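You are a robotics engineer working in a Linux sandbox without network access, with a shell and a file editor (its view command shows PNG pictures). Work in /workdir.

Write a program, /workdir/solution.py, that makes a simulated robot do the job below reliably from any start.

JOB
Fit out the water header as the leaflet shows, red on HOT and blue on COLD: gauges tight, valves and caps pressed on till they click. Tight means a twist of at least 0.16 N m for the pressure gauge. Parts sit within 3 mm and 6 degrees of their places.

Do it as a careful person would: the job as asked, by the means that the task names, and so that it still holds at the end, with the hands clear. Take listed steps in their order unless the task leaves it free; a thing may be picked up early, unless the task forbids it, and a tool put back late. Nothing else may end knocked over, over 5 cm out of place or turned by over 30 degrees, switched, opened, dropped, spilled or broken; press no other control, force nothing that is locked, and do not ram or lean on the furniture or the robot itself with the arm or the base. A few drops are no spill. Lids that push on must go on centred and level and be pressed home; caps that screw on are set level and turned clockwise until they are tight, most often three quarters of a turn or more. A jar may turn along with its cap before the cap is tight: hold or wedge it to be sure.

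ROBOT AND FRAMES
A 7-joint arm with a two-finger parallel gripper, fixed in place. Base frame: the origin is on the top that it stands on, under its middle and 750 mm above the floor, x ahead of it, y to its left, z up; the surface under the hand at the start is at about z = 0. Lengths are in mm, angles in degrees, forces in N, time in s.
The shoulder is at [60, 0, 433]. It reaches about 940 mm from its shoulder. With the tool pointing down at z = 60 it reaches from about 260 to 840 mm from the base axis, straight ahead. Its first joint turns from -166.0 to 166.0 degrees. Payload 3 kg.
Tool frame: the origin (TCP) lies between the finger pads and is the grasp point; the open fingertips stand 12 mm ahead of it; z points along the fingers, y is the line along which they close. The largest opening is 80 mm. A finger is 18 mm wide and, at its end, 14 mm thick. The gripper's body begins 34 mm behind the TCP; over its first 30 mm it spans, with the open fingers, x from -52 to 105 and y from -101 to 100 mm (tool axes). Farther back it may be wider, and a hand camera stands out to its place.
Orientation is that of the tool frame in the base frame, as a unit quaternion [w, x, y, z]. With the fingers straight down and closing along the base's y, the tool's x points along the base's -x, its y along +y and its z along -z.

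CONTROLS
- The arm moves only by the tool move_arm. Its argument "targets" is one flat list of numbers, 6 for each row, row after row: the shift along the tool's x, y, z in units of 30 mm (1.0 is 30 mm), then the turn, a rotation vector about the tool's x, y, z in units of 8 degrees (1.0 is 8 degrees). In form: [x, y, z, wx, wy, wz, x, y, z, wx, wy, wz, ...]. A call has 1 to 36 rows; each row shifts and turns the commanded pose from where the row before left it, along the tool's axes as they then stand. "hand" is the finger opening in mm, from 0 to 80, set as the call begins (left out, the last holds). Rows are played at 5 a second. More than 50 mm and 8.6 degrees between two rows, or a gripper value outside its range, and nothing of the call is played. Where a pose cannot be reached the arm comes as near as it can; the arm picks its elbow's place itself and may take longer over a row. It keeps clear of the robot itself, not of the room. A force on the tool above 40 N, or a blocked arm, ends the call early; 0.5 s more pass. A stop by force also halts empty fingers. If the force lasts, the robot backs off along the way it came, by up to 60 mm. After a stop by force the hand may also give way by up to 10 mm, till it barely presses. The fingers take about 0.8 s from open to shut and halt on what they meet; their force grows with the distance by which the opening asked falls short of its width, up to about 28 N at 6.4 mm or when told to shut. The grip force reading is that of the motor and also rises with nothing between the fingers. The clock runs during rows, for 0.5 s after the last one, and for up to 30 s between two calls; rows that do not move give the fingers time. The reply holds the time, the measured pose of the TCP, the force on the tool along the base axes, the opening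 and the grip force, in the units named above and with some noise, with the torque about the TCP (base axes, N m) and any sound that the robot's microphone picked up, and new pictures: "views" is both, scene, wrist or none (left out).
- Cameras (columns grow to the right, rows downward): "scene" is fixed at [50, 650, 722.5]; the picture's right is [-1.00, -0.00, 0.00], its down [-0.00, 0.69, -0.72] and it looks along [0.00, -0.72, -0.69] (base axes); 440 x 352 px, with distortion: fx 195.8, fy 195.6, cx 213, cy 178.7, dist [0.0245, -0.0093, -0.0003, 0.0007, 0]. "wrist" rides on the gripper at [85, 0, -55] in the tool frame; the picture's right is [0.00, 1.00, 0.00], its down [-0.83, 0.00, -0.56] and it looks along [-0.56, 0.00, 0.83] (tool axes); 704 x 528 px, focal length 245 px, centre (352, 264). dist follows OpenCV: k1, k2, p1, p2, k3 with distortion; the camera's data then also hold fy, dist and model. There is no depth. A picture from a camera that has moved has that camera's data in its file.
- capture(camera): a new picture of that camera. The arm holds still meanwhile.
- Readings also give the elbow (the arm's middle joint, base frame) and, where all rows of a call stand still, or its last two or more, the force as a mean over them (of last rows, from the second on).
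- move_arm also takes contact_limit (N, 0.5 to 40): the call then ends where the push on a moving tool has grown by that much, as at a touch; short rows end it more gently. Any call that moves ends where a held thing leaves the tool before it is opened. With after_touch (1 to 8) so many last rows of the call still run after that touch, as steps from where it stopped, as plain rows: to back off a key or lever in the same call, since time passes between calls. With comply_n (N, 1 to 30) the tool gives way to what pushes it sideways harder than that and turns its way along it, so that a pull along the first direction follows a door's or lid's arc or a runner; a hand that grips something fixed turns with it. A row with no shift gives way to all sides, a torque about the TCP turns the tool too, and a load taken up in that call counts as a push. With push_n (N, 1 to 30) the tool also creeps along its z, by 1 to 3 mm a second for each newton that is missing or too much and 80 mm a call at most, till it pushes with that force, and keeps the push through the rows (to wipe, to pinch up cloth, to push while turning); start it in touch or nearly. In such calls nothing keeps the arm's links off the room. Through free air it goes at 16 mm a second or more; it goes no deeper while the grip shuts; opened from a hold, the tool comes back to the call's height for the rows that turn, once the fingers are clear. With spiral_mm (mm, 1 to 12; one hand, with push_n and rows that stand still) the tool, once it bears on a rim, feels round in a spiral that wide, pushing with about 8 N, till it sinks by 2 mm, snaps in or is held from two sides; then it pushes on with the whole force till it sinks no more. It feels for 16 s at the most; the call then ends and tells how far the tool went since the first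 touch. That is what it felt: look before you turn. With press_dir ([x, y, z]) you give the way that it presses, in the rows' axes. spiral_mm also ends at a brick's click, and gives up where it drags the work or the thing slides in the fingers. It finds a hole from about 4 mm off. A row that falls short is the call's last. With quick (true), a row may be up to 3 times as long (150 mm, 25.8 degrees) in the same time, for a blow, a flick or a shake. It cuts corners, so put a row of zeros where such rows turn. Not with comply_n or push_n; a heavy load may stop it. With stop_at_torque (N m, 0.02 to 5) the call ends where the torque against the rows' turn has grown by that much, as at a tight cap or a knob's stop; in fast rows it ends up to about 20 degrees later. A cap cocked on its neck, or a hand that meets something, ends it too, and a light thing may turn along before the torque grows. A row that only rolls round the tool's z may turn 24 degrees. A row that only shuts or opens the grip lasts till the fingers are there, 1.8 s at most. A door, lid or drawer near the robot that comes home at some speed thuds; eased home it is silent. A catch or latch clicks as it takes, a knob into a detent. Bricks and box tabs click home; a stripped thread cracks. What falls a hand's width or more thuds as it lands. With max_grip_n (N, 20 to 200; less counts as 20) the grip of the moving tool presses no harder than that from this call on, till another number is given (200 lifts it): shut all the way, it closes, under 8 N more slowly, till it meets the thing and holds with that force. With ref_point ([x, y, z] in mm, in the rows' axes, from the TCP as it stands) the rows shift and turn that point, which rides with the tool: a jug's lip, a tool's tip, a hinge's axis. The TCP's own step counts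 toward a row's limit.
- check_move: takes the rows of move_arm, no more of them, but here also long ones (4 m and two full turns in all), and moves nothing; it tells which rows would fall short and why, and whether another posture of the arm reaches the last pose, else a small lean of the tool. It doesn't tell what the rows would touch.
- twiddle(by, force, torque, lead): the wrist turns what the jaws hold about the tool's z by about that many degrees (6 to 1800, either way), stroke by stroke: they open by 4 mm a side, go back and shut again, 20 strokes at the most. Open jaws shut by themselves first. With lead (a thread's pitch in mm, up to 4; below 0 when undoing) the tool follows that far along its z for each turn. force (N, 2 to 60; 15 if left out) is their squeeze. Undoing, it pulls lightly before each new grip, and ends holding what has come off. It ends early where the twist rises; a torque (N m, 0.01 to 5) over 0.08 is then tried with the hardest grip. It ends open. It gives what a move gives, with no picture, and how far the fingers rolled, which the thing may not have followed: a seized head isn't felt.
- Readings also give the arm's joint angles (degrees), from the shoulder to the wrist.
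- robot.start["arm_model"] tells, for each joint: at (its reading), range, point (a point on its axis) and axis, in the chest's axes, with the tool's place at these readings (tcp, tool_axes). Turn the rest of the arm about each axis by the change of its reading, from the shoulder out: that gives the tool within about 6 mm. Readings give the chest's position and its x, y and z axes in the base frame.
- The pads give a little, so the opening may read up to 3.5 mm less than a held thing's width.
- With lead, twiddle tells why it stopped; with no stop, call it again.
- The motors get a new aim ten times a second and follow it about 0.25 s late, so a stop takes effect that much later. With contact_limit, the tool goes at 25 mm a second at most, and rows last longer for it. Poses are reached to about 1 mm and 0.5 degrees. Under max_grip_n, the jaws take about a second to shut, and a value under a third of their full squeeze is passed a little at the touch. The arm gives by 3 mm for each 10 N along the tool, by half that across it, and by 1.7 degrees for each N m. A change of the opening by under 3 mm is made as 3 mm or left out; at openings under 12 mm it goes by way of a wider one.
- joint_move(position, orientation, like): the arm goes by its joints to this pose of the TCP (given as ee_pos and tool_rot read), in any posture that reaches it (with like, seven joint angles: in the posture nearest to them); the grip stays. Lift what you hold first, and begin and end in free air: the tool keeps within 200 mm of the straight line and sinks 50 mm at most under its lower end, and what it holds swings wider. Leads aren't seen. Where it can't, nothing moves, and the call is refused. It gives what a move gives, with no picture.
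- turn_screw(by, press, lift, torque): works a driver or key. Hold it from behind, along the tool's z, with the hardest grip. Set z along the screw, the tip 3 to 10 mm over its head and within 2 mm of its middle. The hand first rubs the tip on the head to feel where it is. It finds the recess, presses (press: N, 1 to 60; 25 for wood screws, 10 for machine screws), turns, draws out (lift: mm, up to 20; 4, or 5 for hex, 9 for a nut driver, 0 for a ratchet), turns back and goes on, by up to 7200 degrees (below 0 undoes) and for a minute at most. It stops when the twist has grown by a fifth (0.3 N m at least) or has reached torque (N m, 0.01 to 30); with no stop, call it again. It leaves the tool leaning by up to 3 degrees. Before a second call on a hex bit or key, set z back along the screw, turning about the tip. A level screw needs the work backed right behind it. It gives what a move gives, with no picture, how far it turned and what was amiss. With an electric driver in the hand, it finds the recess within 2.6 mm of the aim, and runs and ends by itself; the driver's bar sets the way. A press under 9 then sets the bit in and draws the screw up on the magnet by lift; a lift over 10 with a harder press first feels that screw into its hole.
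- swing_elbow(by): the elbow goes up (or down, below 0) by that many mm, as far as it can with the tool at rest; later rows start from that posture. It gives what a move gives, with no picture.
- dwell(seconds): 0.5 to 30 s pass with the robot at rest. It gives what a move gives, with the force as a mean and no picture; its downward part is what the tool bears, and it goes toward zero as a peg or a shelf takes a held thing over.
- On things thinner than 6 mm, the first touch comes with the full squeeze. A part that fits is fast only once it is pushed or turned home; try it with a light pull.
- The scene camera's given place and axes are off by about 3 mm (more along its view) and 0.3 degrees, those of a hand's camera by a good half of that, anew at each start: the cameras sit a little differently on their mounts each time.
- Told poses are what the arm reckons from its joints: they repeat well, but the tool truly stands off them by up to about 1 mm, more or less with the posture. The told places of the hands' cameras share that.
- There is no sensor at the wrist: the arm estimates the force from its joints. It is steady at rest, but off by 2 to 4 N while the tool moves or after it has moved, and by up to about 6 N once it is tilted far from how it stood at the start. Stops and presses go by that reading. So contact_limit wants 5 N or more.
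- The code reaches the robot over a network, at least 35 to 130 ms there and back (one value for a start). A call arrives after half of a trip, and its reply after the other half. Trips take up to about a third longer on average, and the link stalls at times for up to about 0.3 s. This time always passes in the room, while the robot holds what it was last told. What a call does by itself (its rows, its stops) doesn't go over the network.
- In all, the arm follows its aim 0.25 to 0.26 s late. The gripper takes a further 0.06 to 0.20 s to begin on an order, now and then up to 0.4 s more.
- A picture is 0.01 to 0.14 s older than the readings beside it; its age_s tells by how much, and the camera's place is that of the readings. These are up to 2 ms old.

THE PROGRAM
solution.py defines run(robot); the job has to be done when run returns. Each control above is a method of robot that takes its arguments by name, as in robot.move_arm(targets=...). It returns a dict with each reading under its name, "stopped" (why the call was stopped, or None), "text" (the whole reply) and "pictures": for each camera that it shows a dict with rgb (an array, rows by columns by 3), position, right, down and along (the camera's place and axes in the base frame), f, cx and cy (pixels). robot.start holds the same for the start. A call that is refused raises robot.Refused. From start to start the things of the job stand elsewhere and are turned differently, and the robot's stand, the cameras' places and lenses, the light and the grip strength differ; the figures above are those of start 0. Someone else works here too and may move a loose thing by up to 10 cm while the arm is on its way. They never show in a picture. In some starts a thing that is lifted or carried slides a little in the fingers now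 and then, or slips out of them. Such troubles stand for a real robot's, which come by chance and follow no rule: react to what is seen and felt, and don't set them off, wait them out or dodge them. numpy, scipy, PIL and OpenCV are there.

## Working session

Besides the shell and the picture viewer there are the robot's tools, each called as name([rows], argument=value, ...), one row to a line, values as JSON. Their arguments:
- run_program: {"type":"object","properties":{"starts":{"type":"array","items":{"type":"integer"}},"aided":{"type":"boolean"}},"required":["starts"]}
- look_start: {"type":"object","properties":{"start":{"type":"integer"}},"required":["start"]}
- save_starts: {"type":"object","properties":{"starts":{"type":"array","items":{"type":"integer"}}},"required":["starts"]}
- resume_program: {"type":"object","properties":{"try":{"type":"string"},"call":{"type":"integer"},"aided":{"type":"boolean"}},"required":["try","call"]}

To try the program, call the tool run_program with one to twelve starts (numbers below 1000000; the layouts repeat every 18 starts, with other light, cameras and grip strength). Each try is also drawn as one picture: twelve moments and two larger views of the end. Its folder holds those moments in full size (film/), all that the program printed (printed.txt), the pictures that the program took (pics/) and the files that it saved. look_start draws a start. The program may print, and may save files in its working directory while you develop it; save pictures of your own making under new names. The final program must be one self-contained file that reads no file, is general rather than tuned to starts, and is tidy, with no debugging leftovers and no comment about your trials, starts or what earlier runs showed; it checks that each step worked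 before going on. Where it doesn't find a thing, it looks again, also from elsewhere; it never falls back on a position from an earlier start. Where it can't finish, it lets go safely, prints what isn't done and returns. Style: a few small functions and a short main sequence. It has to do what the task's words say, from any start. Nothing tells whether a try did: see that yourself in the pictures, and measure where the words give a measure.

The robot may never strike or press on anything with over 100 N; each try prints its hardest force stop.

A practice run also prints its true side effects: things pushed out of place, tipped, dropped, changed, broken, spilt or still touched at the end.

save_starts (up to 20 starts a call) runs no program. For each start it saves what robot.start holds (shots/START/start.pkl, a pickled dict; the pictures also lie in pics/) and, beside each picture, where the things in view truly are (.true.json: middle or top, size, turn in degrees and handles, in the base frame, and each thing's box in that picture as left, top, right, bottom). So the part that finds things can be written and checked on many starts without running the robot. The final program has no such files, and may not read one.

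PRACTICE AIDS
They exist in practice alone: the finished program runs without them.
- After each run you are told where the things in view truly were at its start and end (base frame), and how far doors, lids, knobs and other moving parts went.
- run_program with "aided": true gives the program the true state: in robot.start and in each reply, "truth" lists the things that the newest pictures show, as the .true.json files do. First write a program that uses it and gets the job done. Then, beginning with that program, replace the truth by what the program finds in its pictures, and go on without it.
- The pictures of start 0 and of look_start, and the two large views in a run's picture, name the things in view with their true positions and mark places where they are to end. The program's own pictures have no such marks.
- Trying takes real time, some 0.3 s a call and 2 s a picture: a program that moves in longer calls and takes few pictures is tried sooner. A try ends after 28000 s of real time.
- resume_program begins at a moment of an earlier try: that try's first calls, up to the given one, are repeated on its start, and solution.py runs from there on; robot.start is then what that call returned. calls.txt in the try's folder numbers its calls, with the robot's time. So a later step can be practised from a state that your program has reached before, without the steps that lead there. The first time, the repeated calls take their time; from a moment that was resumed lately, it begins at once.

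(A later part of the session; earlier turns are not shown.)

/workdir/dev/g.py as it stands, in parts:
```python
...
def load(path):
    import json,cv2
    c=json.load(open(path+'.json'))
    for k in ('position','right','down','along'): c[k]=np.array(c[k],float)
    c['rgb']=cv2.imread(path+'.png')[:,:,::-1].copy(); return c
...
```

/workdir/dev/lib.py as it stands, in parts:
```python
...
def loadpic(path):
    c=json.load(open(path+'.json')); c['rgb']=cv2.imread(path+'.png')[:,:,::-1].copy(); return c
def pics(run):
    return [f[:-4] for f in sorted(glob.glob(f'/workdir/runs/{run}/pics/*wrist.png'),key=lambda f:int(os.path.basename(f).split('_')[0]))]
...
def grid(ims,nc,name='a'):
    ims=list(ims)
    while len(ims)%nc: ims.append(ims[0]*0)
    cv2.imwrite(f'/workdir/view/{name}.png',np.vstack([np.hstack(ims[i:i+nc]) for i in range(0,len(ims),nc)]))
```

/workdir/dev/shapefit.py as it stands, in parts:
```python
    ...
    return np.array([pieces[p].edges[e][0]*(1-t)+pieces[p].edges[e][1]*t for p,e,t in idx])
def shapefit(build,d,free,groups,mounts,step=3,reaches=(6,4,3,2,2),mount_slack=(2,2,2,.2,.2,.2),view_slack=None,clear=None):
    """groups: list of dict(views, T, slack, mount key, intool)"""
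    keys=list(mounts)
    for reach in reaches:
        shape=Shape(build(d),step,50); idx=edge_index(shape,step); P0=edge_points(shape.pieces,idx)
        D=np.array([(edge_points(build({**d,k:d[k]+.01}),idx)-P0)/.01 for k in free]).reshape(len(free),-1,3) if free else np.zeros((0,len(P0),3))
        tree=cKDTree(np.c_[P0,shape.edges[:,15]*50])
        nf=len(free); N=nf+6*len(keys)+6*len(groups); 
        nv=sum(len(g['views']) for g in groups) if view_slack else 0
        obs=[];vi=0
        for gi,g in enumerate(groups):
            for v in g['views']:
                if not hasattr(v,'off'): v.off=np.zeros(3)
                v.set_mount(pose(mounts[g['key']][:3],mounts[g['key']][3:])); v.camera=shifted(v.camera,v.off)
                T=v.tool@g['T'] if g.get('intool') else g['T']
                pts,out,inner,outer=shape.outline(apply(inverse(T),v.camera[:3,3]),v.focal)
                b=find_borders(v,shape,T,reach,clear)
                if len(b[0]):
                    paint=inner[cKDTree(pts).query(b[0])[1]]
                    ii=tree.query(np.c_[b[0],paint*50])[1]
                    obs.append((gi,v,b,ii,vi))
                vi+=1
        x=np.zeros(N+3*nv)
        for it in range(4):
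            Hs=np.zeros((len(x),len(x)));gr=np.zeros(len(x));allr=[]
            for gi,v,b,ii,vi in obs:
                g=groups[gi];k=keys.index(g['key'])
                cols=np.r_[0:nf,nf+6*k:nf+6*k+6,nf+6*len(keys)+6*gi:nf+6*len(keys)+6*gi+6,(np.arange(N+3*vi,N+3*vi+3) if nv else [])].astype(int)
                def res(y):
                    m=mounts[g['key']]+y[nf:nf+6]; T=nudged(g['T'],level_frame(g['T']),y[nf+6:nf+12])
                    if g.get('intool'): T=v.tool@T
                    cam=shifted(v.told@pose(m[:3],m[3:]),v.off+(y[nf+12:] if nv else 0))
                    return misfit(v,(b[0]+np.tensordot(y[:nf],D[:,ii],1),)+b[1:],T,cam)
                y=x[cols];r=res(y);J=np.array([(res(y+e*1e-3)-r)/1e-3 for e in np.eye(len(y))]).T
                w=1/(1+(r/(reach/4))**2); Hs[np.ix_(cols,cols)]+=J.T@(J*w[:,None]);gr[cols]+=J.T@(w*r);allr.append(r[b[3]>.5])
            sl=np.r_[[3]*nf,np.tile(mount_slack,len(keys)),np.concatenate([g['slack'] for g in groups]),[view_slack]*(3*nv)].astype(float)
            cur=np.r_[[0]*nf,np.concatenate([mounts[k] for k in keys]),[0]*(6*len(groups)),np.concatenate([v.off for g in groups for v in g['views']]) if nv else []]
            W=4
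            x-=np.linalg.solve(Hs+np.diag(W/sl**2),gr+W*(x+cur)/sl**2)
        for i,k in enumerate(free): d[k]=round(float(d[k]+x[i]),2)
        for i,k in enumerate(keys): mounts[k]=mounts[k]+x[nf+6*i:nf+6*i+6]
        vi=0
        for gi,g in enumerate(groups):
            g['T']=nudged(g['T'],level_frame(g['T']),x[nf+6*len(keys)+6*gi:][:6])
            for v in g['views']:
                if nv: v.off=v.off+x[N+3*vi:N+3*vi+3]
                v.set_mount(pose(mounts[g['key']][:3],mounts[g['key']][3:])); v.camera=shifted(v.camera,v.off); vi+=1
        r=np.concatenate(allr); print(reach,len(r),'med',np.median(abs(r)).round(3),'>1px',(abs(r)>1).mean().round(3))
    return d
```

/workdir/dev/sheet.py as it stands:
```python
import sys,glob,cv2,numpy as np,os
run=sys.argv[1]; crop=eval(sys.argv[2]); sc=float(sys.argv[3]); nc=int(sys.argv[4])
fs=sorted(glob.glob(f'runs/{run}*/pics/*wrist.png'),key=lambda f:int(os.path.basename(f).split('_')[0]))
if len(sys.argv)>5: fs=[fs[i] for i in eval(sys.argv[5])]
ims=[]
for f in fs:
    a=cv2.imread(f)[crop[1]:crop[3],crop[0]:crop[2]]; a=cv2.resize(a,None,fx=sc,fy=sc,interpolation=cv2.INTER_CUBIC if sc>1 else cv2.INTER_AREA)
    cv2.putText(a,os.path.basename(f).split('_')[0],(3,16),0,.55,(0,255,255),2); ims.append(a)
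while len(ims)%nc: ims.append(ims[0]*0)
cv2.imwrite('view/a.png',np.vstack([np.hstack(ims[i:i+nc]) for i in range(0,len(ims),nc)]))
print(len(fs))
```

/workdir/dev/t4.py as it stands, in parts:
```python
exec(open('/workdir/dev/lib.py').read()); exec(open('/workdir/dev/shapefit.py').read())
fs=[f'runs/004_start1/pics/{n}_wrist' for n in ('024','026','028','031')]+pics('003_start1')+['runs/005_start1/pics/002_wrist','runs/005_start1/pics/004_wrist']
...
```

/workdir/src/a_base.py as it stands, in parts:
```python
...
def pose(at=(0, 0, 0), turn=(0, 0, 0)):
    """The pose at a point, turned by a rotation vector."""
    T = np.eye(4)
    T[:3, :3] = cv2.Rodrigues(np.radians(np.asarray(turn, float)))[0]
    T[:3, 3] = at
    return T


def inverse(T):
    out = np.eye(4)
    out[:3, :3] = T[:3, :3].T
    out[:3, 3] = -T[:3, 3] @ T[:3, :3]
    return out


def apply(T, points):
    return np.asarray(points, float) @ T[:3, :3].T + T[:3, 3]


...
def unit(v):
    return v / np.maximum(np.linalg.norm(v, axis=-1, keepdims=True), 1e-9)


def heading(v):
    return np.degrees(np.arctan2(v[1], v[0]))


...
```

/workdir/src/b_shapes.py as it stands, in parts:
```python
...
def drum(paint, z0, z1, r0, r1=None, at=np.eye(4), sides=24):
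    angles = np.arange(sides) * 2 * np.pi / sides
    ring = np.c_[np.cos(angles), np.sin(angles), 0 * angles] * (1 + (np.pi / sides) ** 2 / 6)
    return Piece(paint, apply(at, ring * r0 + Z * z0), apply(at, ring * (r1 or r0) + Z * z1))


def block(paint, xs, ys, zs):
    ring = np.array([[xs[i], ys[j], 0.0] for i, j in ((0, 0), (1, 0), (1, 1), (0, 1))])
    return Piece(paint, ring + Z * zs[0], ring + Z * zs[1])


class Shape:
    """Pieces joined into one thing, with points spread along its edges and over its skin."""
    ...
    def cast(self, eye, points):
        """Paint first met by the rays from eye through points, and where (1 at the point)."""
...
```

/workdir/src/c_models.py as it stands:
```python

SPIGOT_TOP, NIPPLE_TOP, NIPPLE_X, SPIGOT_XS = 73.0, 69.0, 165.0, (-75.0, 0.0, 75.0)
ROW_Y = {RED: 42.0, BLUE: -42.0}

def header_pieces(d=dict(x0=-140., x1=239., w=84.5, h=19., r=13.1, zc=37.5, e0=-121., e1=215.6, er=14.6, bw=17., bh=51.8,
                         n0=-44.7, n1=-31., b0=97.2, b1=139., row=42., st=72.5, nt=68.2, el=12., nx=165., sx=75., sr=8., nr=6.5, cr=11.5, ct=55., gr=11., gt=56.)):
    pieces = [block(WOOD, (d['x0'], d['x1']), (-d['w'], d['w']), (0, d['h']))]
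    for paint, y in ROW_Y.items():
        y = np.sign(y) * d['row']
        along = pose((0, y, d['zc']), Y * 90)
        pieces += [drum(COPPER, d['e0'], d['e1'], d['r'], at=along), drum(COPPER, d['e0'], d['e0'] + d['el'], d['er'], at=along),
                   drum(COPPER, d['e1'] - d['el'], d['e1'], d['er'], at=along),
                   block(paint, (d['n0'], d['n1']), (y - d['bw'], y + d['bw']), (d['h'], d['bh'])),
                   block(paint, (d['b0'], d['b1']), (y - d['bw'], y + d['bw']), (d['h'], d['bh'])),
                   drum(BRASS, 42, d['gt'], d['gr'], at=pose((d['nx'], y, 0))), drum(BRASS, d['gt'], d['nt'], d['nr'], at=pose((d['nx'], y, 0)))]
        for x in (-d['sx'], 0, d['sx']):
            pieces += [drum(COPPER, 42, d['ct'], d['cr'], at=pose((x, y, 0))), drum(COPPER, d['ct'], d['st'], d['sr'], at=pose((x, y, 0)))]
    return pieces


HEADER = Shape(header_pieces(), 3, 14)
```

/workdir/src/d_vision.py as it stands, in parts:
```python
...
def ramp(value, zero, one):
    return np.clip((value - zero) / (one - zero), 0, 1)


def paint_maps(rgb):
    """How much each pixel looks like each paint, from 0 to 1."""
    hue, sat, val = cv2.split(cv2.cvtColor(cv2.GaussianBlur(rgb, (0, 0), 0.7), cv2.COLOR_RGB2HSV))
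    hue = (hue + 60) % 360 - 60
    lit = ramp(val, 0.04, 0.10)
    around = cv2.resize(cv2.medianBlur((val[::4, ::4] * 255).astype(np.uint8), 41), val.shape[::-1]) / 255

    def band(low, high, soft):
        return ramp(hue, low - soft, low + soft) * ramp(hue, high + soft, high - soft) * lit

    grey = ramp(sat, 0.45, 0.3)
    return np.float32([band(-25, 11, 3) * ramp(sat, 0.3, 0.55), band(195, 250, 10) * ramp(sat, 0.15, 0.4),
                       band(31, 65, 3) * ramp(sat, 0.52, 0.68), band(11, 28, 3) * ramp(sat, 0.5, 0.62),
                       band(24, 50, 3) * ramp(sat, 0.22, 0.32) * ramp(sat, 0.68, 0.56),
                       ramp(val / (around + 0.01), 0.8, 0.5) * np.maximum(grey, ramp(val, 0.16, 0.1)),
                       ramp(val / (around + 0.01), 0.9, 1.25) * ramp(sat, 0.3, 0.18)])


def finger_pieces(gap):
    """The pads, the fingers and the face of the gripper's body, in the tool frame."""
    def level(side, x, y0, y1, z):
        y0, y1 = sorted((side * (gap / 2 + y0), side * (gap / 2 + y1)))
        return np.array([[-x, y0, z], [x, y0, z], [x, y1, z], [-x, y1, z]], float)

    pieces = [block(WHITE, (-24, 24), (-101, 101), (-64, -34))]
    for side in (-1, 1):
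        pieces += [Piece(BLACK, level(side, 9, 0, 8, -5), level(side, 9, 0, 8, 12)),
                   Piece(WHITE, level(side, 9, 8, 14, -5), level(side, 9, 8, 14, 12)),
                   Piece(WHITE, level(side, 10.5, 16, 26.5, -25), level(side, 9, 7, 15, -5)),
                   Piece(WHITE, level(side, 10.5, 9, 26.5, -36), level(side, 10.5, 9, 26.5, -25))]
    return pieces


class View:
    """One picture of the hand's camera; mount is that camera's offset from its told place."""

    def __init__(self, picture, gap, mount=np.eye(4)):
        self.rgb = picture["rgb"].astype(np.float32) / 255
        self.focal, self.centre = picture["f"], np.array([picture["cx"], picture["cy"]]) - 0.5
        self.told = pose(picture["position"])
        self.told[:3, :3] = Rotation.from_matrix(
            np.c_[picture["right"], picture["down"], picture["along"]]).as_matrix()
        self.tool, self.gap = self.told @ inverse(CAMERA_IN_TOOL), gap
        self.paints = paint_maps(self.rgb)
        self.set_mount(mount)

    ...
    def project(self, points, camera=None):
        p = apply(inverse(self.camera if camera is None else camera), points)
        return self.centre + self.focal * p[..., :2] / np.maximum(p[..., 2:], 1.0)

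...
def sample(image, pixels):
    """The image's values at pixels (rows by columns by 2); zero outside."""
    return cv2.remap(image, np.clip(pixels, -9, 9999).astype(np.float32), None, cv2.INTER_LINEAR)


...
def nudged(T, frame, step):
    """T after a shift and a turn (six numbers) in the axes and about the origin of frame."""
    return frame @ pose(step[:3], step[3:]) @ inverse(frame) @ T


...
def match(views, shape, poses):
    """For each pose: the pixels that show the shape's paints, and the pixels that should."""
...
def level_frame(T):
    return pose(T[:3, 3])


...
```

```bash
cd /workdir; cat > dev/t5.py <<'E'
exec(open('/workdir/dev/lib.py').read())
for n in range(18):
    r=f'009_start{n}' if n<9 else f'010_start{n}'
    P=pics(r); c=json.load(open(P[-1]+'.json'))
    print(n,len(P),{k:v for k,v in c.items() if k not in('position','right','down','along')}, loadpic(P[-1])['rgb'].reshape(-1,3).mean(0))
print([os.path.basename(p) for p in P])
ims=[cv2.resize(loadpic(pics(f'009_start{n}' if n<9 else f'010_start{n}')[-3])['rgb'][:,:,::-1],None,fx=.55,fy=.55,interpolation=cv2.INTER_AREA) for n in range(18)]
grid(ims,5)
E
python3 dev/t5.py
```

```text
0 13 {'f': 245.1, 'cx': 352.0, 'cy': 264.0, 'age_s': 0.027} [133.7  114.59  96.71]
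1 13 {'f': 245.1, 'cx': 352.0, 'cy': 264.0, 'age_s': 0.082} [106.1   91.9   77.53]
2 13 {'f': 245.1, 'cx': 352.0, 'cy': 264.0, 'age_s': 0.056} [102.56  87.18  74.52]
3 13 {'f': 245.1, 'cx': 352.0, 'cy': 264.0, 'age_s': 0.017} [101.54  89.16  74.51]
4 13 {'f': 245.1, 'cx': 352.0, 'cy': 264.0, 'age_s': 0.035} [117.82 108.29  99.24]
5 13 {'f': 245.1, 'cx': 352.0, 'cy': 264.0, 'age_s': 0.035} [106.89  96.2   86.92]
6 13 {'f': 245.1, 'cx': 352.0, 'cy': 264.0, 'age_s': 0.024} [126.49 112.89 102.16]
7 13 {'f': 245.1, 'cx': 352.0, 'cy': 264.0, 'age_s': 0.025} [119.24 103.31  92.68]
8 13 {'f': 245.1, 'cx': 352.0, 'cy': 264.0, 'age_s': 0.035} [138.69 121.97 110.66]
9 13 {'f': 245.1, 'cx': 352.0, 'cy': 264.0, 'age_s': 0.033} [108.39  96.1   84.91]
10 13 {'f': 245.1, 'cx': 352.0, 'cy': 264.0, 'age_s': 0.046} [111.45  96.5   85.35]
11 13 {'f': 245.1, 'cx': 352.0, 'cy': 264.0, 'age_s': 0.044} [125.36 113.42 102.81]
12 13 {'f': 245.1, 'cx': 352.0, 'cy': 264.0, 'age_s': 0.039} [124.01 110.93  98.06]
13 13 {'f': 245.1, 'cx': 352.0, 'cy': 264.0, 'age_s': 0.029} [107.63  93.    80.06]
14 13 {'f': 245.1, 'cx': 352.0, 'cy': 264.0, 'age_s': 0.043} [112.19  98.3   88.63]
15 13 {'f': 245.1, 'cx': 352.0, 'cy': 264.0, 'age_s': 0.033} [123.15 108.36  96.61]
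16 13 {'f': 245.1, 'cx': 352.0, 'cy': 264.0, 'age_s': 0.126} [141.27 125.9  112.34]
17 13 {'f': 245.1, 'cx': 352.0, 'cy': 264.0, 'age_s': 0.054} [127.08 109.37  94.73]
['000_wrist', '009_wrist', '012_wrist', '014_wrist', '017_wrist', '019_wrist', '022_wrist', '032_wrist', '036_wrist', '042_wrist', '046_wrist', '049_wrist', '053_wrist']
```

View /workdir/view/a.png

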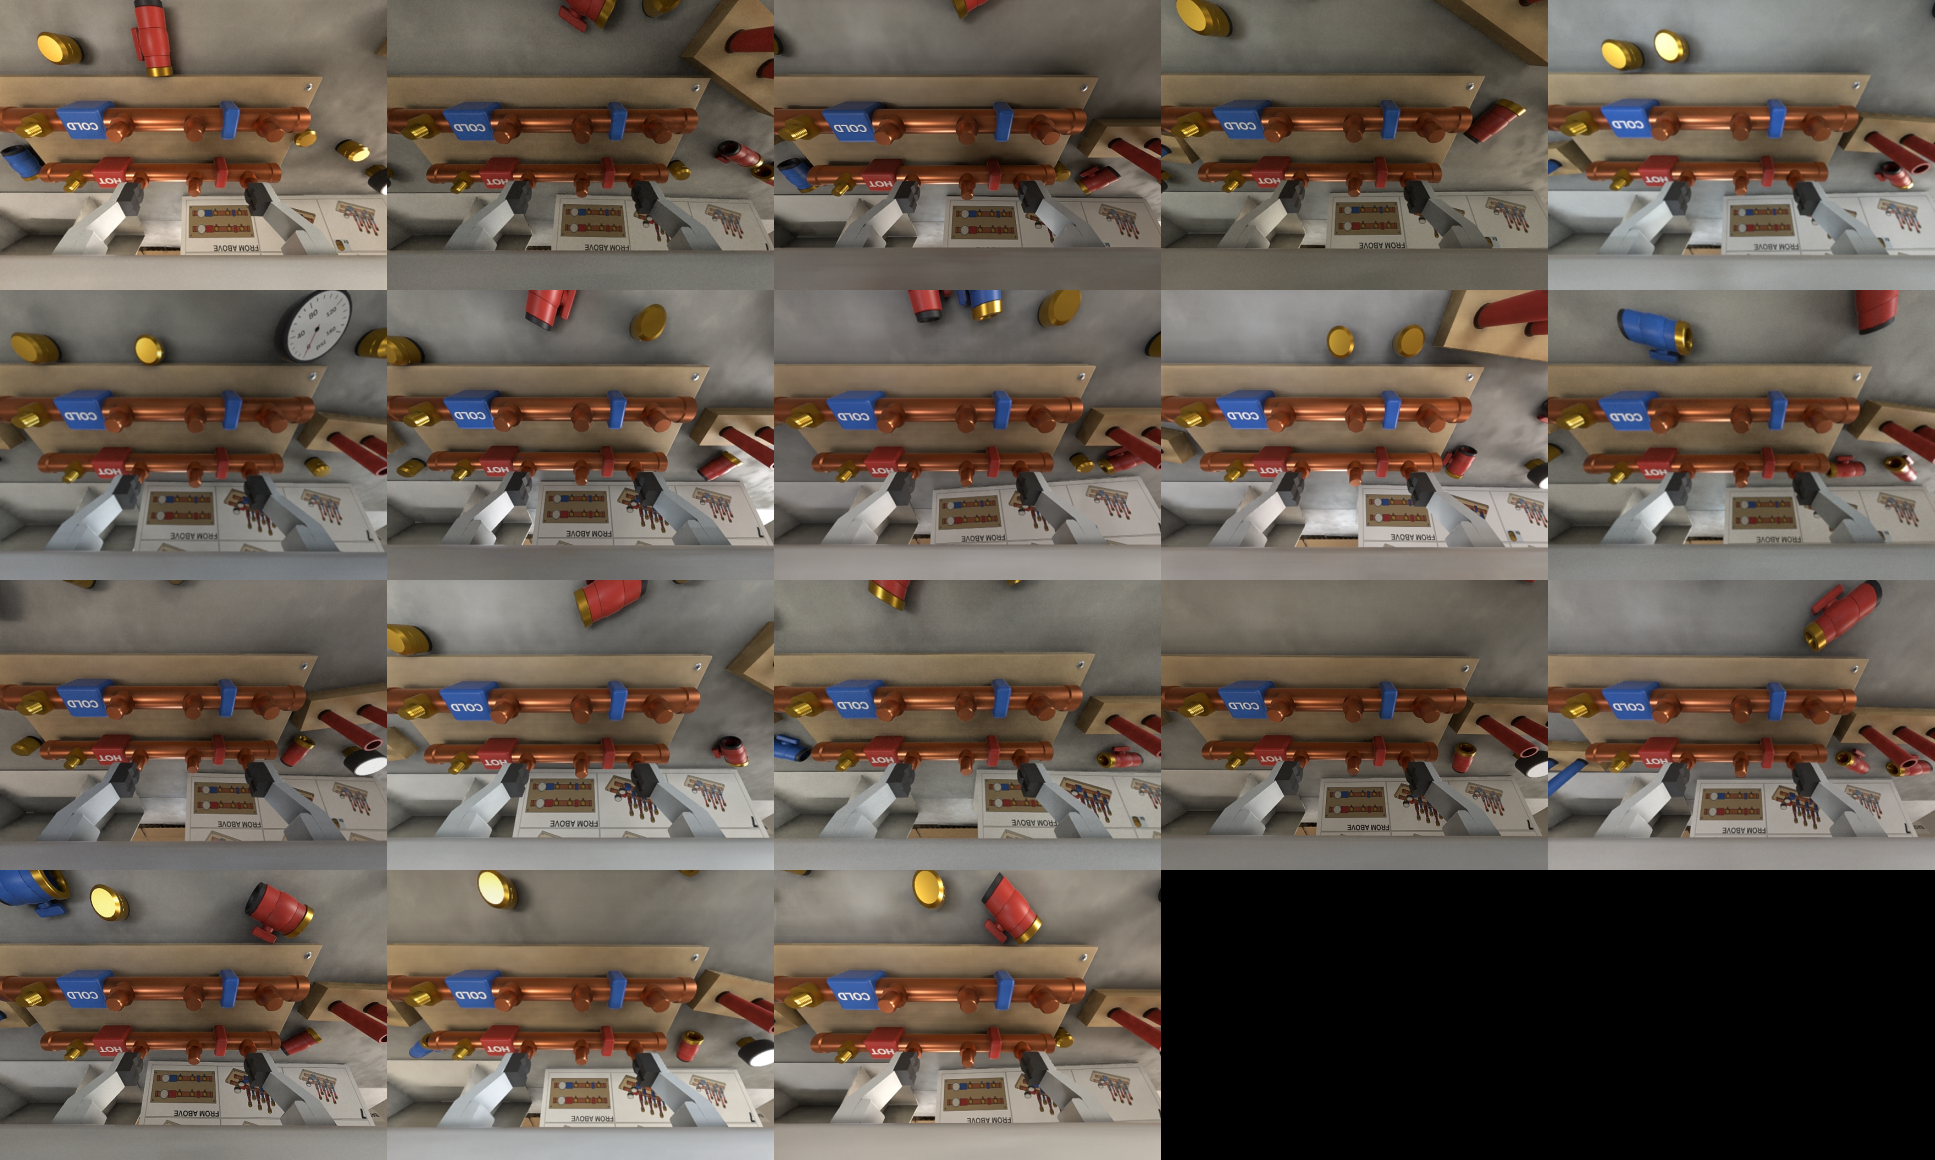

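```bash
cd /workdir; cat >> dev/lib.py <<'E'
def runof(n): return f'009_start{n}' if n<9 else f'010_start{n}'
E
cat > dev/t6.py <<'E'
exec(open('/workdir/dev/lib.py').read())
def wb(rgb):
    s=rgb[::6,::6].reshape(-1,3)+1e-3
    s=s[(s.min(1)>.6*s.max(1))&(s.max(1)>.12)&(s.max(1)<.97)]
    return np.median(s/s.mean(1,keepdims=True),0)
for n in range(18):
    P=pics(runof(n)); print(n,*[wb(loadpic(p)['rgb']/255.)[[0,2]] for p in P[1:]])
E
python3 dev/t6.py
```

```text
0 [1.11 0.88] [1.1  0.88] [1.09 0.9 ] [1.1  0.89] [1.1  0.89] [1.11 0.88] [1.09 0.9 ] [1.09 0.89] [1.09 0.9 ] [1.09 0.9 ] [1.09 0.9 ] [1.1  0.89]
1 [1.1  0.87] [1.07 0.91] [1.07 0.91] [1.07 0.91] [1.08 0.9 ] [1.09 0.89] [1.07 0.91] [1.07 0.91] [1.07 0.91] [1.07 0.91] [1.07 0.91] [1.08 0.9 ]
2 [1.14 0.85] [1.08 0.91] [1.07 0.93] [1.07 0.92] [1.08 0.91] [1.08 0.91] [1.08 0.92] [1.07 0.93] [1.07 0.93] [1.08 0.92] [1.07 0.92] [1.09 0.9 ]
3 [1.15 0.82] [1.15 0.82] [1.06 0.91] [1.07 0.91] [1.07 0.91] [1.08 0.9 ] [1.07 0.91] [1.07 0.91] [1.06 0.92] [1.07 0.9 ] [1.07 0.91] [1.09 0.89]
4 [1.08 0.9 ] [1.01 0.97] [1.   0.99] [1.   0.98] [1.02 0.97] [1.03 0.95] [1.   0.99] [1.   0.99] [1.   0.99] [1.   0.99] [0.99 1.  ] [1.01 0.97]
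5 [1.07 0.92] [1.04 0.95] [1.03 0.96] [1.03 0.96] [1.03 0.96] [1.03 0.95] [1.03 0.96] [1.04 0.95] [1.03 0.96] [1.03 0.96] [1.03 0.95] [1.03 0.96]
6 [1.1  0.89] [1.05 0.93] [1.03 0.96] [1.03 0.96] [1.04 0.95] [1.04 0.95] [1.04 0.96] [1.04 0.95] [1.03 0.96] [1.04 0.95] [1.03 0.96] [1.05 0.95]
7 [1.06 0.94] [1.05 0.96] [1.06 0.95] [1.08 0.93] [1.11 0.89] [1.15 0.84] [1.05 0.95] [1.05 0.95] [1.05 0.95] [1.05 0.95] [1.04 0.96] [1.06 0.94]
8 [1.06 0.94] [1.04 0.96] [1.03 0.97] [1.04 0.96] [1.04 0.96] [1.06 0.94] [1.05 0.95] [1.04 0.96] [1.03 0.97] [1.05 0.95] [1.03 0.97] [1.07 0.94]
9 [1.05 0.93] [1.04 0.94] [1.05 0.94] [1.06 0.93] [1.06 0.93] [1.1  0.88] [1.04 0.94] [1.04 0.94] [1.04 0.94] [1.04 0.94] [1.04 0.94] [1.05 0.94]
10 [1.08 0.91] [1.07 0.93] [1.06 0.93] [1.06 0.94] [1.06 0.93] [1.07 0.92] [1.06 0.93] [1.06 0.94] [1.06 0.94] [1.06 0.93] [1.06 0.93] [1.06 0.93]
11 [1.11 0.88] [1.03 0.95] [1.02 0.97] [1.02 0.97] [1.03 0.96] [1.04 0.95] [1.02 0.97] [1.02 0.97] [1.03 0.96] [1.02 0.97] [1.02 0.97] [1.04 0.95]
12 [1.05 0.93] [1.04 0.94] [1.04 0.94] [1.04 0.94] [1.05 0.93] [1.11 0.88] [1.04 0.94] [1.04 0.94] [1.04 0.94] [1.04 0.94] [1.04 0.94] [1.05 0.94]
13 [1.1  0.89] [1.09 0.9 ] [1.08 0.91] [1.08 0.9 ] [1.09 0.9 ] [1.09 0.9 ] [1.08 0.91] [1.08 0.9 ] [1.08 0.9 ] [1.08 0.91] [1.08 0.91] [1.08 0.91]
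14 [1.13 0.87] [1.05 0.94] [1.04 0.96] [1.04 0.95] [1.05 0.94] [1.07 0.93] [1.04 0.96] [1.04 0.96] [1.04 0.96] [1.04 0.96] [1.03 0.97] [1.05 0.94]
15 [1.05 0.94] [1.04 0.95] [1.05 0.95] [1.06 0.94] [1.07 0.92] [1.11 0.87] [1.04 0.95] [1.05 0.95] [1.05 0.95] [1.05 0.95] [1.03 0.96] [1.06 0.94]
16 [1.09 0.89] [1.08 0.91] [1.06 0.93] [1.06 0.93] [1.05 0.94] [1.05 0.93] [1.06 0.92] [1.07 0.91] [1.07 0.92] [1.07 0.92] [1.07 0.91] [1.06 0.93]
17 [1.08 0.91] [1.06 0.93] [1.07 0.92] [1.09 0.91] [1.11 0.88] [1.16 0.82] [1.06 0.93] [1.06 0.93] [1.07 0.93] [1.07 0.93] [1.06 0.94] [1.08 0.91]
```

```bash
cd /workdir; python3 - <<'E'
import re
s=open('src/d_vision.py').read()
s=s.replace('''def paint_maps(rgb):''','''def grey_of(pictures):
    """The colour that grey things have in these pictures."""
    colours = np.vstack([p["rgb"][::6, ::6].reshape(-1, 3) for p in pictures]) + 0.5
    colours = colours[(colours.min(1) > 0.65 * colours.max(1)) & (abs(colours.max(1) - 140) < 105)]
    return np.median(colours / colours.mean(1, keepdims=True), 0)


def paint_maps(rgb):''')
s=s.replace('''    def __init__(self, picture, gap, mount=np.eye(4)):
        self.rgb = picture["rgb"].astype(np.float32) / 255''','''    def __init__(self, picture, gap, grey, mount=np.eye(4)):
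        self.rgb = np.minimum(picture["rgb"] / (255 * grey), 1).astype(np.float32)''')
open('src/d_vision.py','w').write(s)
E
cat >> dev/lib.py <<'E'
def views(n,sel=slice(None)):
    P=[loadpic(p) for p in pics(runof(n))]; g=grey_of(P[1:7]); return [View(p,80,g) for p in P[sel]]
HPOS={0:(418.13,134.39,44.86),1:(452.95,169.27,44.95),2:(312.53,313.02,45.02),3:(200.05,441.2,90),4:(522.45,100.5,45.11),5:(420.83,134.5,44.92),6:(415.75,205.48,45.17),7:(438.76,-250,0),8:(438.88,98.12,0),9:(441.65,-199.56,.19),10:(437.24,98.88,0),11:(454.71,169.43,45),12:(439.88,-99.74,.09),13:(517.67,97.64,44.82),14:(486.81,133.72,45.06),15:(440.51,-150.51,0),16:(380.13,169.5,45.11),17:(441.1,-248.65,.22)}
def H0(n): x,y,a=HPOS[n]; return pose((x,y,0),Z*(a-90))
E
cat > dev/t7.py <<'E'
exec(open('/workdir/dev/lib.py').read())
S=Shape(header_pieces(),3,3)
for n in range(0,18):
    out={}
    for v in views(n,slice(7,13)):
        T=H0(n); eye=apply(inverse(T),v.camera[:3,3]); sk=S.skin[::3]
        p,r=S.cast(eye,sk[:,:3]); ok=(abs(r-1)<1e-3)&((unit(eye-sk[:,:3])*sk[:,3:6]).sum(1)>.5)
        px=v.project(apply(T,sk[ok,:3])); c=sample(v.clear,px[None])[0]>.99
        hsv=sample(cv2.cvtColor(cv2.GaussianBlur(v.rgb,(0,0),.7),cv2.COLOR_RGB2HSV),px[None])[0][c]; hsv[:,0]=(hsv[:,0]+60)%360-60
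        for k in (RED,BLUE,BRASS,COPPER,WOOD): out.setdefault(k,[]).append(hsv[sk[ok,7][c]==k])
    print(n,' | '.join('h%4.0f%4.0f%4.0f s %.2f %.2f %.2f'%(*np.percentile(np.vstack(o)[:,0],(25,50,75)),*np.percentile(np.vstack(o)[:,1],(25,50,75))) for o in out.values()))
E
python3 dev/t7.py
```

```text
0 h   2   3   4 s 0.54 0.61 0.68 | h 221 222 223 s 0.44 0.61 0.68 | h  39  40  43 s 0.68 0.73 0.80 | h  19  20  21 s 0.61 0.67 0.73 | h  31  33  34 s 0.25 0.29 0.31
1 h   2   3   6 s 0.52 0.65 0.70 | h 221 222 224 s 0.42 0.62 0.69 | h  39  41  43 s 0.68 0.75 0.84 | h  19  20  21 s 0.63 0.69 0.78 | h  31  33  35 s 0.26 0.29 0.31
2 h  -4   2   5 s 0.27 0.54 0.67 | h 221 222 223 s 0.43 0.63 0.69 | h  38  41  42 s 0.62 0.71 0.80 | h  19  20  21 s 0.58 0.67 0.73 | h  31  33  34 s 0.23 0.27 0.30
3 h   1   3   5 s 0.40 0.61 0.69 | h 221 222 223 s 0.42 0.64 0.69 | h  39  41  43 s 0.66 0.73 0.82 | h  19  20  21 s 0.60 0.68 0.76 | h  32  34  35 s 0.22 0.26 0.29
4 h  -2   2   4 s 0.39 0.58 0.66 | h 221 222 225 s 0.35 0.61 0.67 | h  38  41  42 s 0.68 0.72 0.79 | h  19  19  20 s 0.60 0.65 0.70 | h  32  33  35 s 0.22 0.25 0.27
5 h  -4   2   4 s 0.37 0.60 0.67 | h 221 222 224 s 0.45 0.63 0.69 | h  39  41  43 s 0.65 0.73 0.79 | h  19  19  20 s 0.61 0.66 0.71 | h  32  33  34 s 0.26 0.29 0.31
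6 h  -1   2   5 s 0.42 0.60 0.68 | h 221 222 224 s 0.39 0.63 0.68 | h  39  41  42 s 0.69 0.75 0.81 | h  19  19  20 s 0.60 0.66 0.71 | h  32  33  34 s 0.25 0.28 0.30
7 h   1   2   5 s 0.45 0.63 0.69 | h 221 222 223 s 0.43 0.65 0.69 | h  38  40  42 s 0.69 0.75 0.81 | h  19  20  20 s 0.62 0.67 0.73 | h  31  33  34 s 0.23 0.26 0.28
8 h   1   2   5 s 0.48 0.60 0.67 | h 221 222 223 s 0.42 0.63 0.68 | h  38  41  42 s 0.69 0.74 0.79 | h  19  19  20 s 0.60 0.66 0.71 | h  32  33  34 s 0.22 0.25 0.27
9 h  -3   2   4 s 0.37 0.58 0.68 | h 221 222 224 s 0.40 0.62 0.68 | h  39  41  43 s 0.61 0.73 0.79 | h  19  20  20 s 0.59 0.65 0.70 | h  32  33  35 s 0.24 0.28 0.29
10 h  -2   2   4 s 0.32 0.61 0.67 | h 221 222 224 s 0.42 0.63 0.68 | h  37  40  42 s 0.71 0.77 0.84 | h  19  20  21 s 0.61 0.66 0.72 | h  32  33  34 s 0.26 0.29 0.31
11 h   2   2   4 s 0.50 0.64 0.68 | h 221 222 224 s 0.48 0.63 0.68 | h  39  41  42 s 0.70 0.74 0.81 | h  19  19  20 s 0.62 0.67 0.72 | h  31  33  34 s 0.25 0.28 0.30
12 h   2   3   4 s 0.46 0.63 0.68 | h 221 222 224 s 0.39 0.62 0.67 | h  39  41  42 s 0.70 0.75 0.81 | h  19  20  20 s 0.61 0.67 0.72 | h  32  33  35 s 0.25 0.29 0.30
13 h   2   3   5 s 0.33 0.63 0.70 | h 221 222 223 s 0.44 0.63 0.69 | h  36  40  41 s 0.71 0.78 0.85 | h  19  20  21 s 0.61 0.68 0.75 | h  32  33  34 s 0.27 0.30 0.32
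14 h  -1   2   4 s 0.41 0.61 0.67 | h 221 222 224 s 0.36 0.62 0.68 | h  39  41  42 s 0.69 0.74 0.81 | h  19  20  20 s 0.61 0.67 0.72 | h  31  33  34 s 0.23 0.26 0.29
15 h   1   2   5 s 0.56 0.63 0.69 | h 221 222 223 s 0.52 0.64 0.68 | h  38  41  42 s 0.68 0.74 0.81 | h  18  19  20 s 0.62 0.67 0.74 | h  31  32  34 s 0.23 0.27 0.29
16 h   2   3   4 s 0.43 0.62 0.67 | h 221 222 224 s 0.39 0.60 0.67 | h  40  41  43 s 0.70 0.74 0.80 | h  19  20  20 s 0.61 0.66 0.72 | h  32  33  34 s 0.27 0.31 0.32
17 h   1   2   5 s 0.42 0.59 0.67 | h 221 222 223 s 0.45 0.63 0.69 | h  38  40  44 s 0.62 0.71 0.79 | h  19  20  20 s 0.59 0.66 0.72 | h  31  33  34 s 0.23 0.27 0.29
```

```bash
cd /workdir; python3 - <<'E'
s=open('src/d_vision.py').read()
a=s.index('    grey = ramp(sat'); b=s.index('def finger_pieces')
s=s[:a]+'''    red = band(-25, 11, 3) * ramp(sat, 0.22, 0.5)
    blue = band(200, 245, 10) * ramp(sat, 0.18, 0.42)
    brass = np.maximum(band(31, 65, 3) * ramp(sat, 0.42, 0.58), band(44, 68, 3) * ramp(sat, 0.15, 0.25) * ramp(val, 0.6, 0.8))
    copper = band(11, 28, 3) * ramp(sat, 0.4, 0.52)
    wood = band(24, 44, 3) * ramp(sat, 0.11, 0.19) * ramp(sat, 0.55, 0.42)
    black = ramp(val / (around + 0.01), 0.8, 0.5) * np.maximum(ramp(sat, 0.4, 0.25), ramp(val, 0.16, 0.1))
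    white = ramp(val / (around + 0.01), 0.9, 1.25) * ramp(sat, 0.2, 0.1)
    return np.float32([red, blue, brass, copper, wood, black, white])


'''+s[b:]
open('src/d_vision.py','w').write(s)
s=open('dev/shapefit.py').read()
# add a focal parameter as 7th mount number
s=s.replace("mount_slack=(2,2,2,.2,.2,.2)","mount_slack=(2,2,2,.2,.2,.2,1e-3)")
s=s.replace("6*len(keys)","7*len(keys)").replace("nf+6*k:nf+6*k+6","nf+7*k:nf+7*k+7").replace("x[nf+6*i:nf+6*i+6]","x[nf+7*i:nf+7*i+7]")
s=s.replace("mounts[g['key']][3:]))","mounts[g['key']][3:6])); v.focal=245.1+mounts[g['key']][6]")
s=s.replace("m=mounts[g['key']]+y[nf:nf+6]; T=nudged(g['T'],level_frame(g['T']),y[nf+6:nf+12])","m=mounts[g['key']]+y[nf:nf+7]; v.focal=245.1+m[6]; T=nudged(g['T'],level_frame(g['T']),y[nf+7:nf+13])")
s=s.replace("pose(m[:3],m[3:]),v.off+(y[nf+12:]","pose(m[:3],m[3:6]),v.off+(y[nf+13:]")
open('dev/shapefit.py','w').write(s)
E
cat > dev/t8.py <<'E'
exec(open('/workdir/dev/lib.py').read()); exec(open('/workdir/dev/shapefit.py').read())
import pickle
d=dict(header_pieces.__defaults__[0])
for ns in (range(0,6),range(6,12),range(12,18)):
    M={n:np.zeros(7) for n in ns}; G=[]
    for n in ns:
        V=views(n,slice(1,13)); s=[match([v],HEADER,[H0(n)])[1][0] for v in V]
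        G.append(dict(views=[v for v,a in zip(V,s) if a>3000],T=H0(n),slack=(5,5,.001,.001,.001,1),key=n))
    d=shapefit(header_pieces,d,[k for k in d if k not in('st',)],G,M,reaches=(8,5,3,2,2),view_slack=.3,mount_slack=(2,2,2,.3,.3,.3,5))
    print(d)
    for g in G: print(g['key'],len(g['views']),M[g['key']],g['T'][:3,3],heading(g['T'][:,0]).round(2),np.std([v.off for v in g['views']],0))
    del G,V
E
time python3 dev/t8.py
```

```text
8 50834 med 0.33 >1px 0.127
5 52053 med 0.296 >1px 0.107
3 51897 med 0.28 >1px 0.099
2 51285 med 0.269 >1px 0.09
2 51271 med 0.267 >1px 0.09
{'x0': -139.74, 'x1': 239.31, 'w': 84.66, 'h': 18.12, 'r': 13.18, 'zc': 36.13, 'e0': -121.16, 'e1': 216.16, 'er': 14.58, 'bw': 16.8, 'bh': 50.62, 'n0': -45.21, 'n1': -30.75, 'b0': 96.83, 'b1': 139.31, 'row': 41.99, 'st': 72.5, 'nt': 67.97, 'el': 11.93, 'nx': 165.02, 'sx': 74.95, 'sr': 7.63, 'nr': 5.81, 'cr': 11.4, 'ct': 56.46, 'gr': 11.39, 'gt': 56.41}
0 11 [-0.53 -0.09 -0.78 -0.03  0.06 -0.19 -0.06] [417.96 134.6   -0.  ] -45.02 [0.15 0.23 0.09]
1 10 [-0.96  0.5  -1.79 -0.04  0.04 -0.04 -0.64] [452.94 169.16  -0.  ] -45.03 [0.14 0.12 0.08]
2 11 [-0.73  0.95 -4.38  0.21 -0.01 -0.   -0.07] [311.24 310.88  -0.  ] -45.01 [0.15 0.17 0.11]
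3 10 [ 0.56  1.03 -3.36  0.04 -0.11 -0.04 -0.29] [200.08 440.44  -0.  ] 0.02 [0.05 0.11 0.1 ]
4 11 [-0.36  0.9   0.23 -0.02 -0.08  0.1  -0.03] [523.75  99.95  -0.  ] -44.98 [0.11 0.11 0.07]
5 11 [ 1.01 -0.73  0.69  0.34 -0.15 -0.19  0.1 ] [417.6  133.93  -0.  ] -45.03 [0.13 0.11 0.07]
8 52012 med 0.31 >1px 0.115
5 52425 med 0.285 >1px 0.104
3 52304 med 0.27 >1px 0.098
2 51689 med 0.257 >1px 0.088
2 51644 med 0.257 >1px 0.087
{'x0': -139.72, 'x1': 239.33, 'w': 84.72, 'h': 18.21, 'r': 13.12, 'zc': 36.29, 'e0': -121.22, 'e1': 216.16, 'er': 14.58, 'bw': 16.84, 'bh': 50.75, 'n0': -45.18, 'n1': -30.79, 'b0': 96.85, 'b1': 139.31, 'row': 42.0, 'st': 72.5, 'nt': 68.13, 'el': 11.95, 'nx': 165.07, 'sx': 74.97, 'sr': 7.68, 'nr': 5.78, 'cr': 11.38, 'ct': 56.55, 'gr': 11.4, 'gt': 56.53}
6 11 [-1.87  0.72  0.01 -0.04 -0.14  0.09 -0.1 ] [417.6  204.18  -0.  ] -44.99 [0.11 0.08 0.1 ]
7 10 [ 1.42 -0.01 -0.78 -0.14 -0.03  0.03  0.02] [ 439.56 -249.74   -0.  ] -90.01 [0.12 0.1  0.09]
8 11 [-1.49  0.61  1.14 -0.01  0.14 -0.04 -0.09] [439.71  98.66  -0.  ] -89.99 [0.1  0.1  0.09]
9 10 [-0.22  0.42 -1.25  0.07 -0.11  0.25  0.19] [ 440.41 -199.83   -0.  ] -90.03 [0.06 0.07 0.07]
10 11 [ 1.66  1.28  3.92 -0.17 -0.09  0.1  -0.18] [440.85  99.75  -0.  ] -90.02 [0.13 0.09 0.09]
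11 10 [ 0.48 -0.45  0.6   0.09 -0.04 -0.05 -0.65] [453.4  169.07  -0.  ] -44.99 [0.1  0.11 0.03]
8 52248 med 0.289 >1px 0.106
5 52654 med 0.266 >1px 0.091
3 52483 med 0.254 >1px 0.087
2 52187 med 0.248 >1px 0.08
2 52142 med 0.247 >1px 0.079
{'x0': -139.65, 'x1': 239.07, 'w': 84.66, 'h': 18.06, 'r': 13.14, 'zc': 36.21, 'e0': -121.1, 'e1': 215.86, 'er': 14.62, 'bw': 16.86, 'bh': 50.61, 'n0': -45.15, 'n1': -30.8, 'b0': 96.77, 'b1': 139.12, 'row': 41.95, 'st': 72.5, 'nt': 67.99, 'el': 11.91, 'nx': 164.87, 'sx': 74.89, 'sr': 7.6, 'nr': 5.78, 'cr': 11.42, 'ct': 56.4, 'gr': 11.4, 'gt': 56.39}
12 10 [ 1.43 -0.17  0.64 -0.1  -0.12  0.13  0.12] [440.38 -99.68  -0.  ] -90.04 [0.25 0.13 0.11]
13 11 [ 0.15  0.38  0.86 -0.47  0.02 -0.13 -0.18] [522.55  99.15  -0.  ] -45.06 [0.11 0.08 0.07]
14 11 [ 0.6   0.07  0.77 -0.09 -0.05  0.07 -0.09] [487.75 133.71  -0.  ] -45.01 [0.07 0.11 0.09]
15 10 [ 0.12  0.12 -0.7   0.02 -0.19 -0.13 -0.01] [ 439.71 -151.03   -0.  ] -90.07 [0.25 0.12 0.12]
16 11 [-0.82 -0.55  0.24 -0.22 -0.06 -0.03  0.08] [381.8  169.24  -0.  ] -44.96 [0.16 0.2  0.12]
17 10 [-1.71  0.24 -1.17  0.05 -0.08  0.24 -0.18] [ 439.43 -249.81   -0.  ] -90.03 [0.11 0.09 0.09]
real	2m36.507s
user	3m53.496s
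sys	0m1.403s
```

```bash
cd /workdir; python3 - <<'E'
s=open('src/c_models.py').read()
a=s.index('def header_pieces')
s=s[:a]+'''def header_shape():
    pieces = [block(WOOD, (-139.7, 239.3), (-84.7, 84.7), (0, 18.1))]
    for paint, y in ROW_Y.items():
        along = pose((0, y, 36.2), Y * 90)
        pieces += [drum(COPPER, *size, at=along) for size in ((-121, 216, 13.1), (-121.1, -109.2, 14.6), (204.1, 216.1, 14.6))]
        pieces += [block(paint, xs, (y - 16.8, y + 16.8), (18, 50.7)) for xs in ((-45.2, -30.8), (96.8, 139.3))]
        nipple = pose((NIPPLE_X, y, 0))
        pieces += [drum(BRASS, 42, 56.5, 11.4, at=nipple), drum(BRASS, 56.5, NIPPLE_TOP, 5.8, at=nipple)]
        for spigot in (pose((x, y, 0)) for x in SPIGOT_XS):
            pieces += [drum(COPPER, 42, 56.5, 11.4, at=spigot), drum(COPPER, 56.5, SPIGOT_TOP, 7.7, at=spigot)]
    return Shape(pieces, 3, 14)


HEADER = header_shape()
'''
s=s.replace("73.0, 69.0, 165.0","72.5, 68.0, 165.0")
open('src/c_models.py','w').write(s)
E
cat > dev/t9.py <<'E'
exec(open('/workdir/dev/lib.py').read())
def c(path,x,y,w=200,h=170,sc=2.4):
    im=cv2.imread(path+'.png'); x=int(np.clip(x-w/2,0,704-w)); y=int(np.clip(y-h/2,0,528-h))
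    return cv2.resize(np.clip(im[y:y+h,x:x+w]*1.3,0,255).astype(np.uint8),None,fx=sc,fy=sc,interpolation=cv2.INTER_CUBIC)
P=lambda n,i:pics(runof(n))[i]
ims=[c(P(15,-3),500,80),c(P(17,-3),440,80),c(P(14,-3),540,70),c(P(9,-3),200,85),c(P(0,-3),270,70),c(P(5,-3),580,80),c(P(8,-3),400,90),c(P(4,-3),160,90)]
fs=pics('007_start1'); print([os.path.basename(f) for f in fs]); print([os.path.basename(f) for f in pics('004_start1')])
grid(ims,4)
E
python3 dev/t9.py; python3 - <<'E'
import os
os.chdir('/workdir'); os.system("cp view/a.png view/b.png; python3 dev/sheet.py 007_start1 '(120,120,584,480)' 0.8 5")
E
```

```text
['000_wrist', '003_wrist', '005_wrist', '009_wrist', '011_wrist', '015_wrist', '017_wrist', '020_wrist', '023_wrist', '026_wrist', '029_wrist', '031_wrist', '035_wrist', '037_wrist', '039_wrist', '041_wrist', '044_wrist', '047_wrist', '049_wrist', '051_wrist', '054_wrist', '056_wrist', '059_wrist', '064_wrist', '066_wrist', '068_wrist', '075_wrist', '078_wrist', '080_wrist', '084_wrist', '087_wrist', '089_wrist', '092_wrist', '098_wrist', '102_wrist', '105_wrist', '108_wrist', '112_wrist', '114_wrist', '116_wrist', '123_wrist', '126_wrist']
['000_wrist', '002_wrist', '004_wrist', '007_wrist', '009_wrist', '011_wrist', '013_wrist', '015_wrist', '018_wrist', '020_wrist', '024_wrist', '026_wrist', '028_wrist', '031_wrist', '034_wrist', '037_wrist', '039_wrist', '042_wrist', '044_wrist']
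42
```

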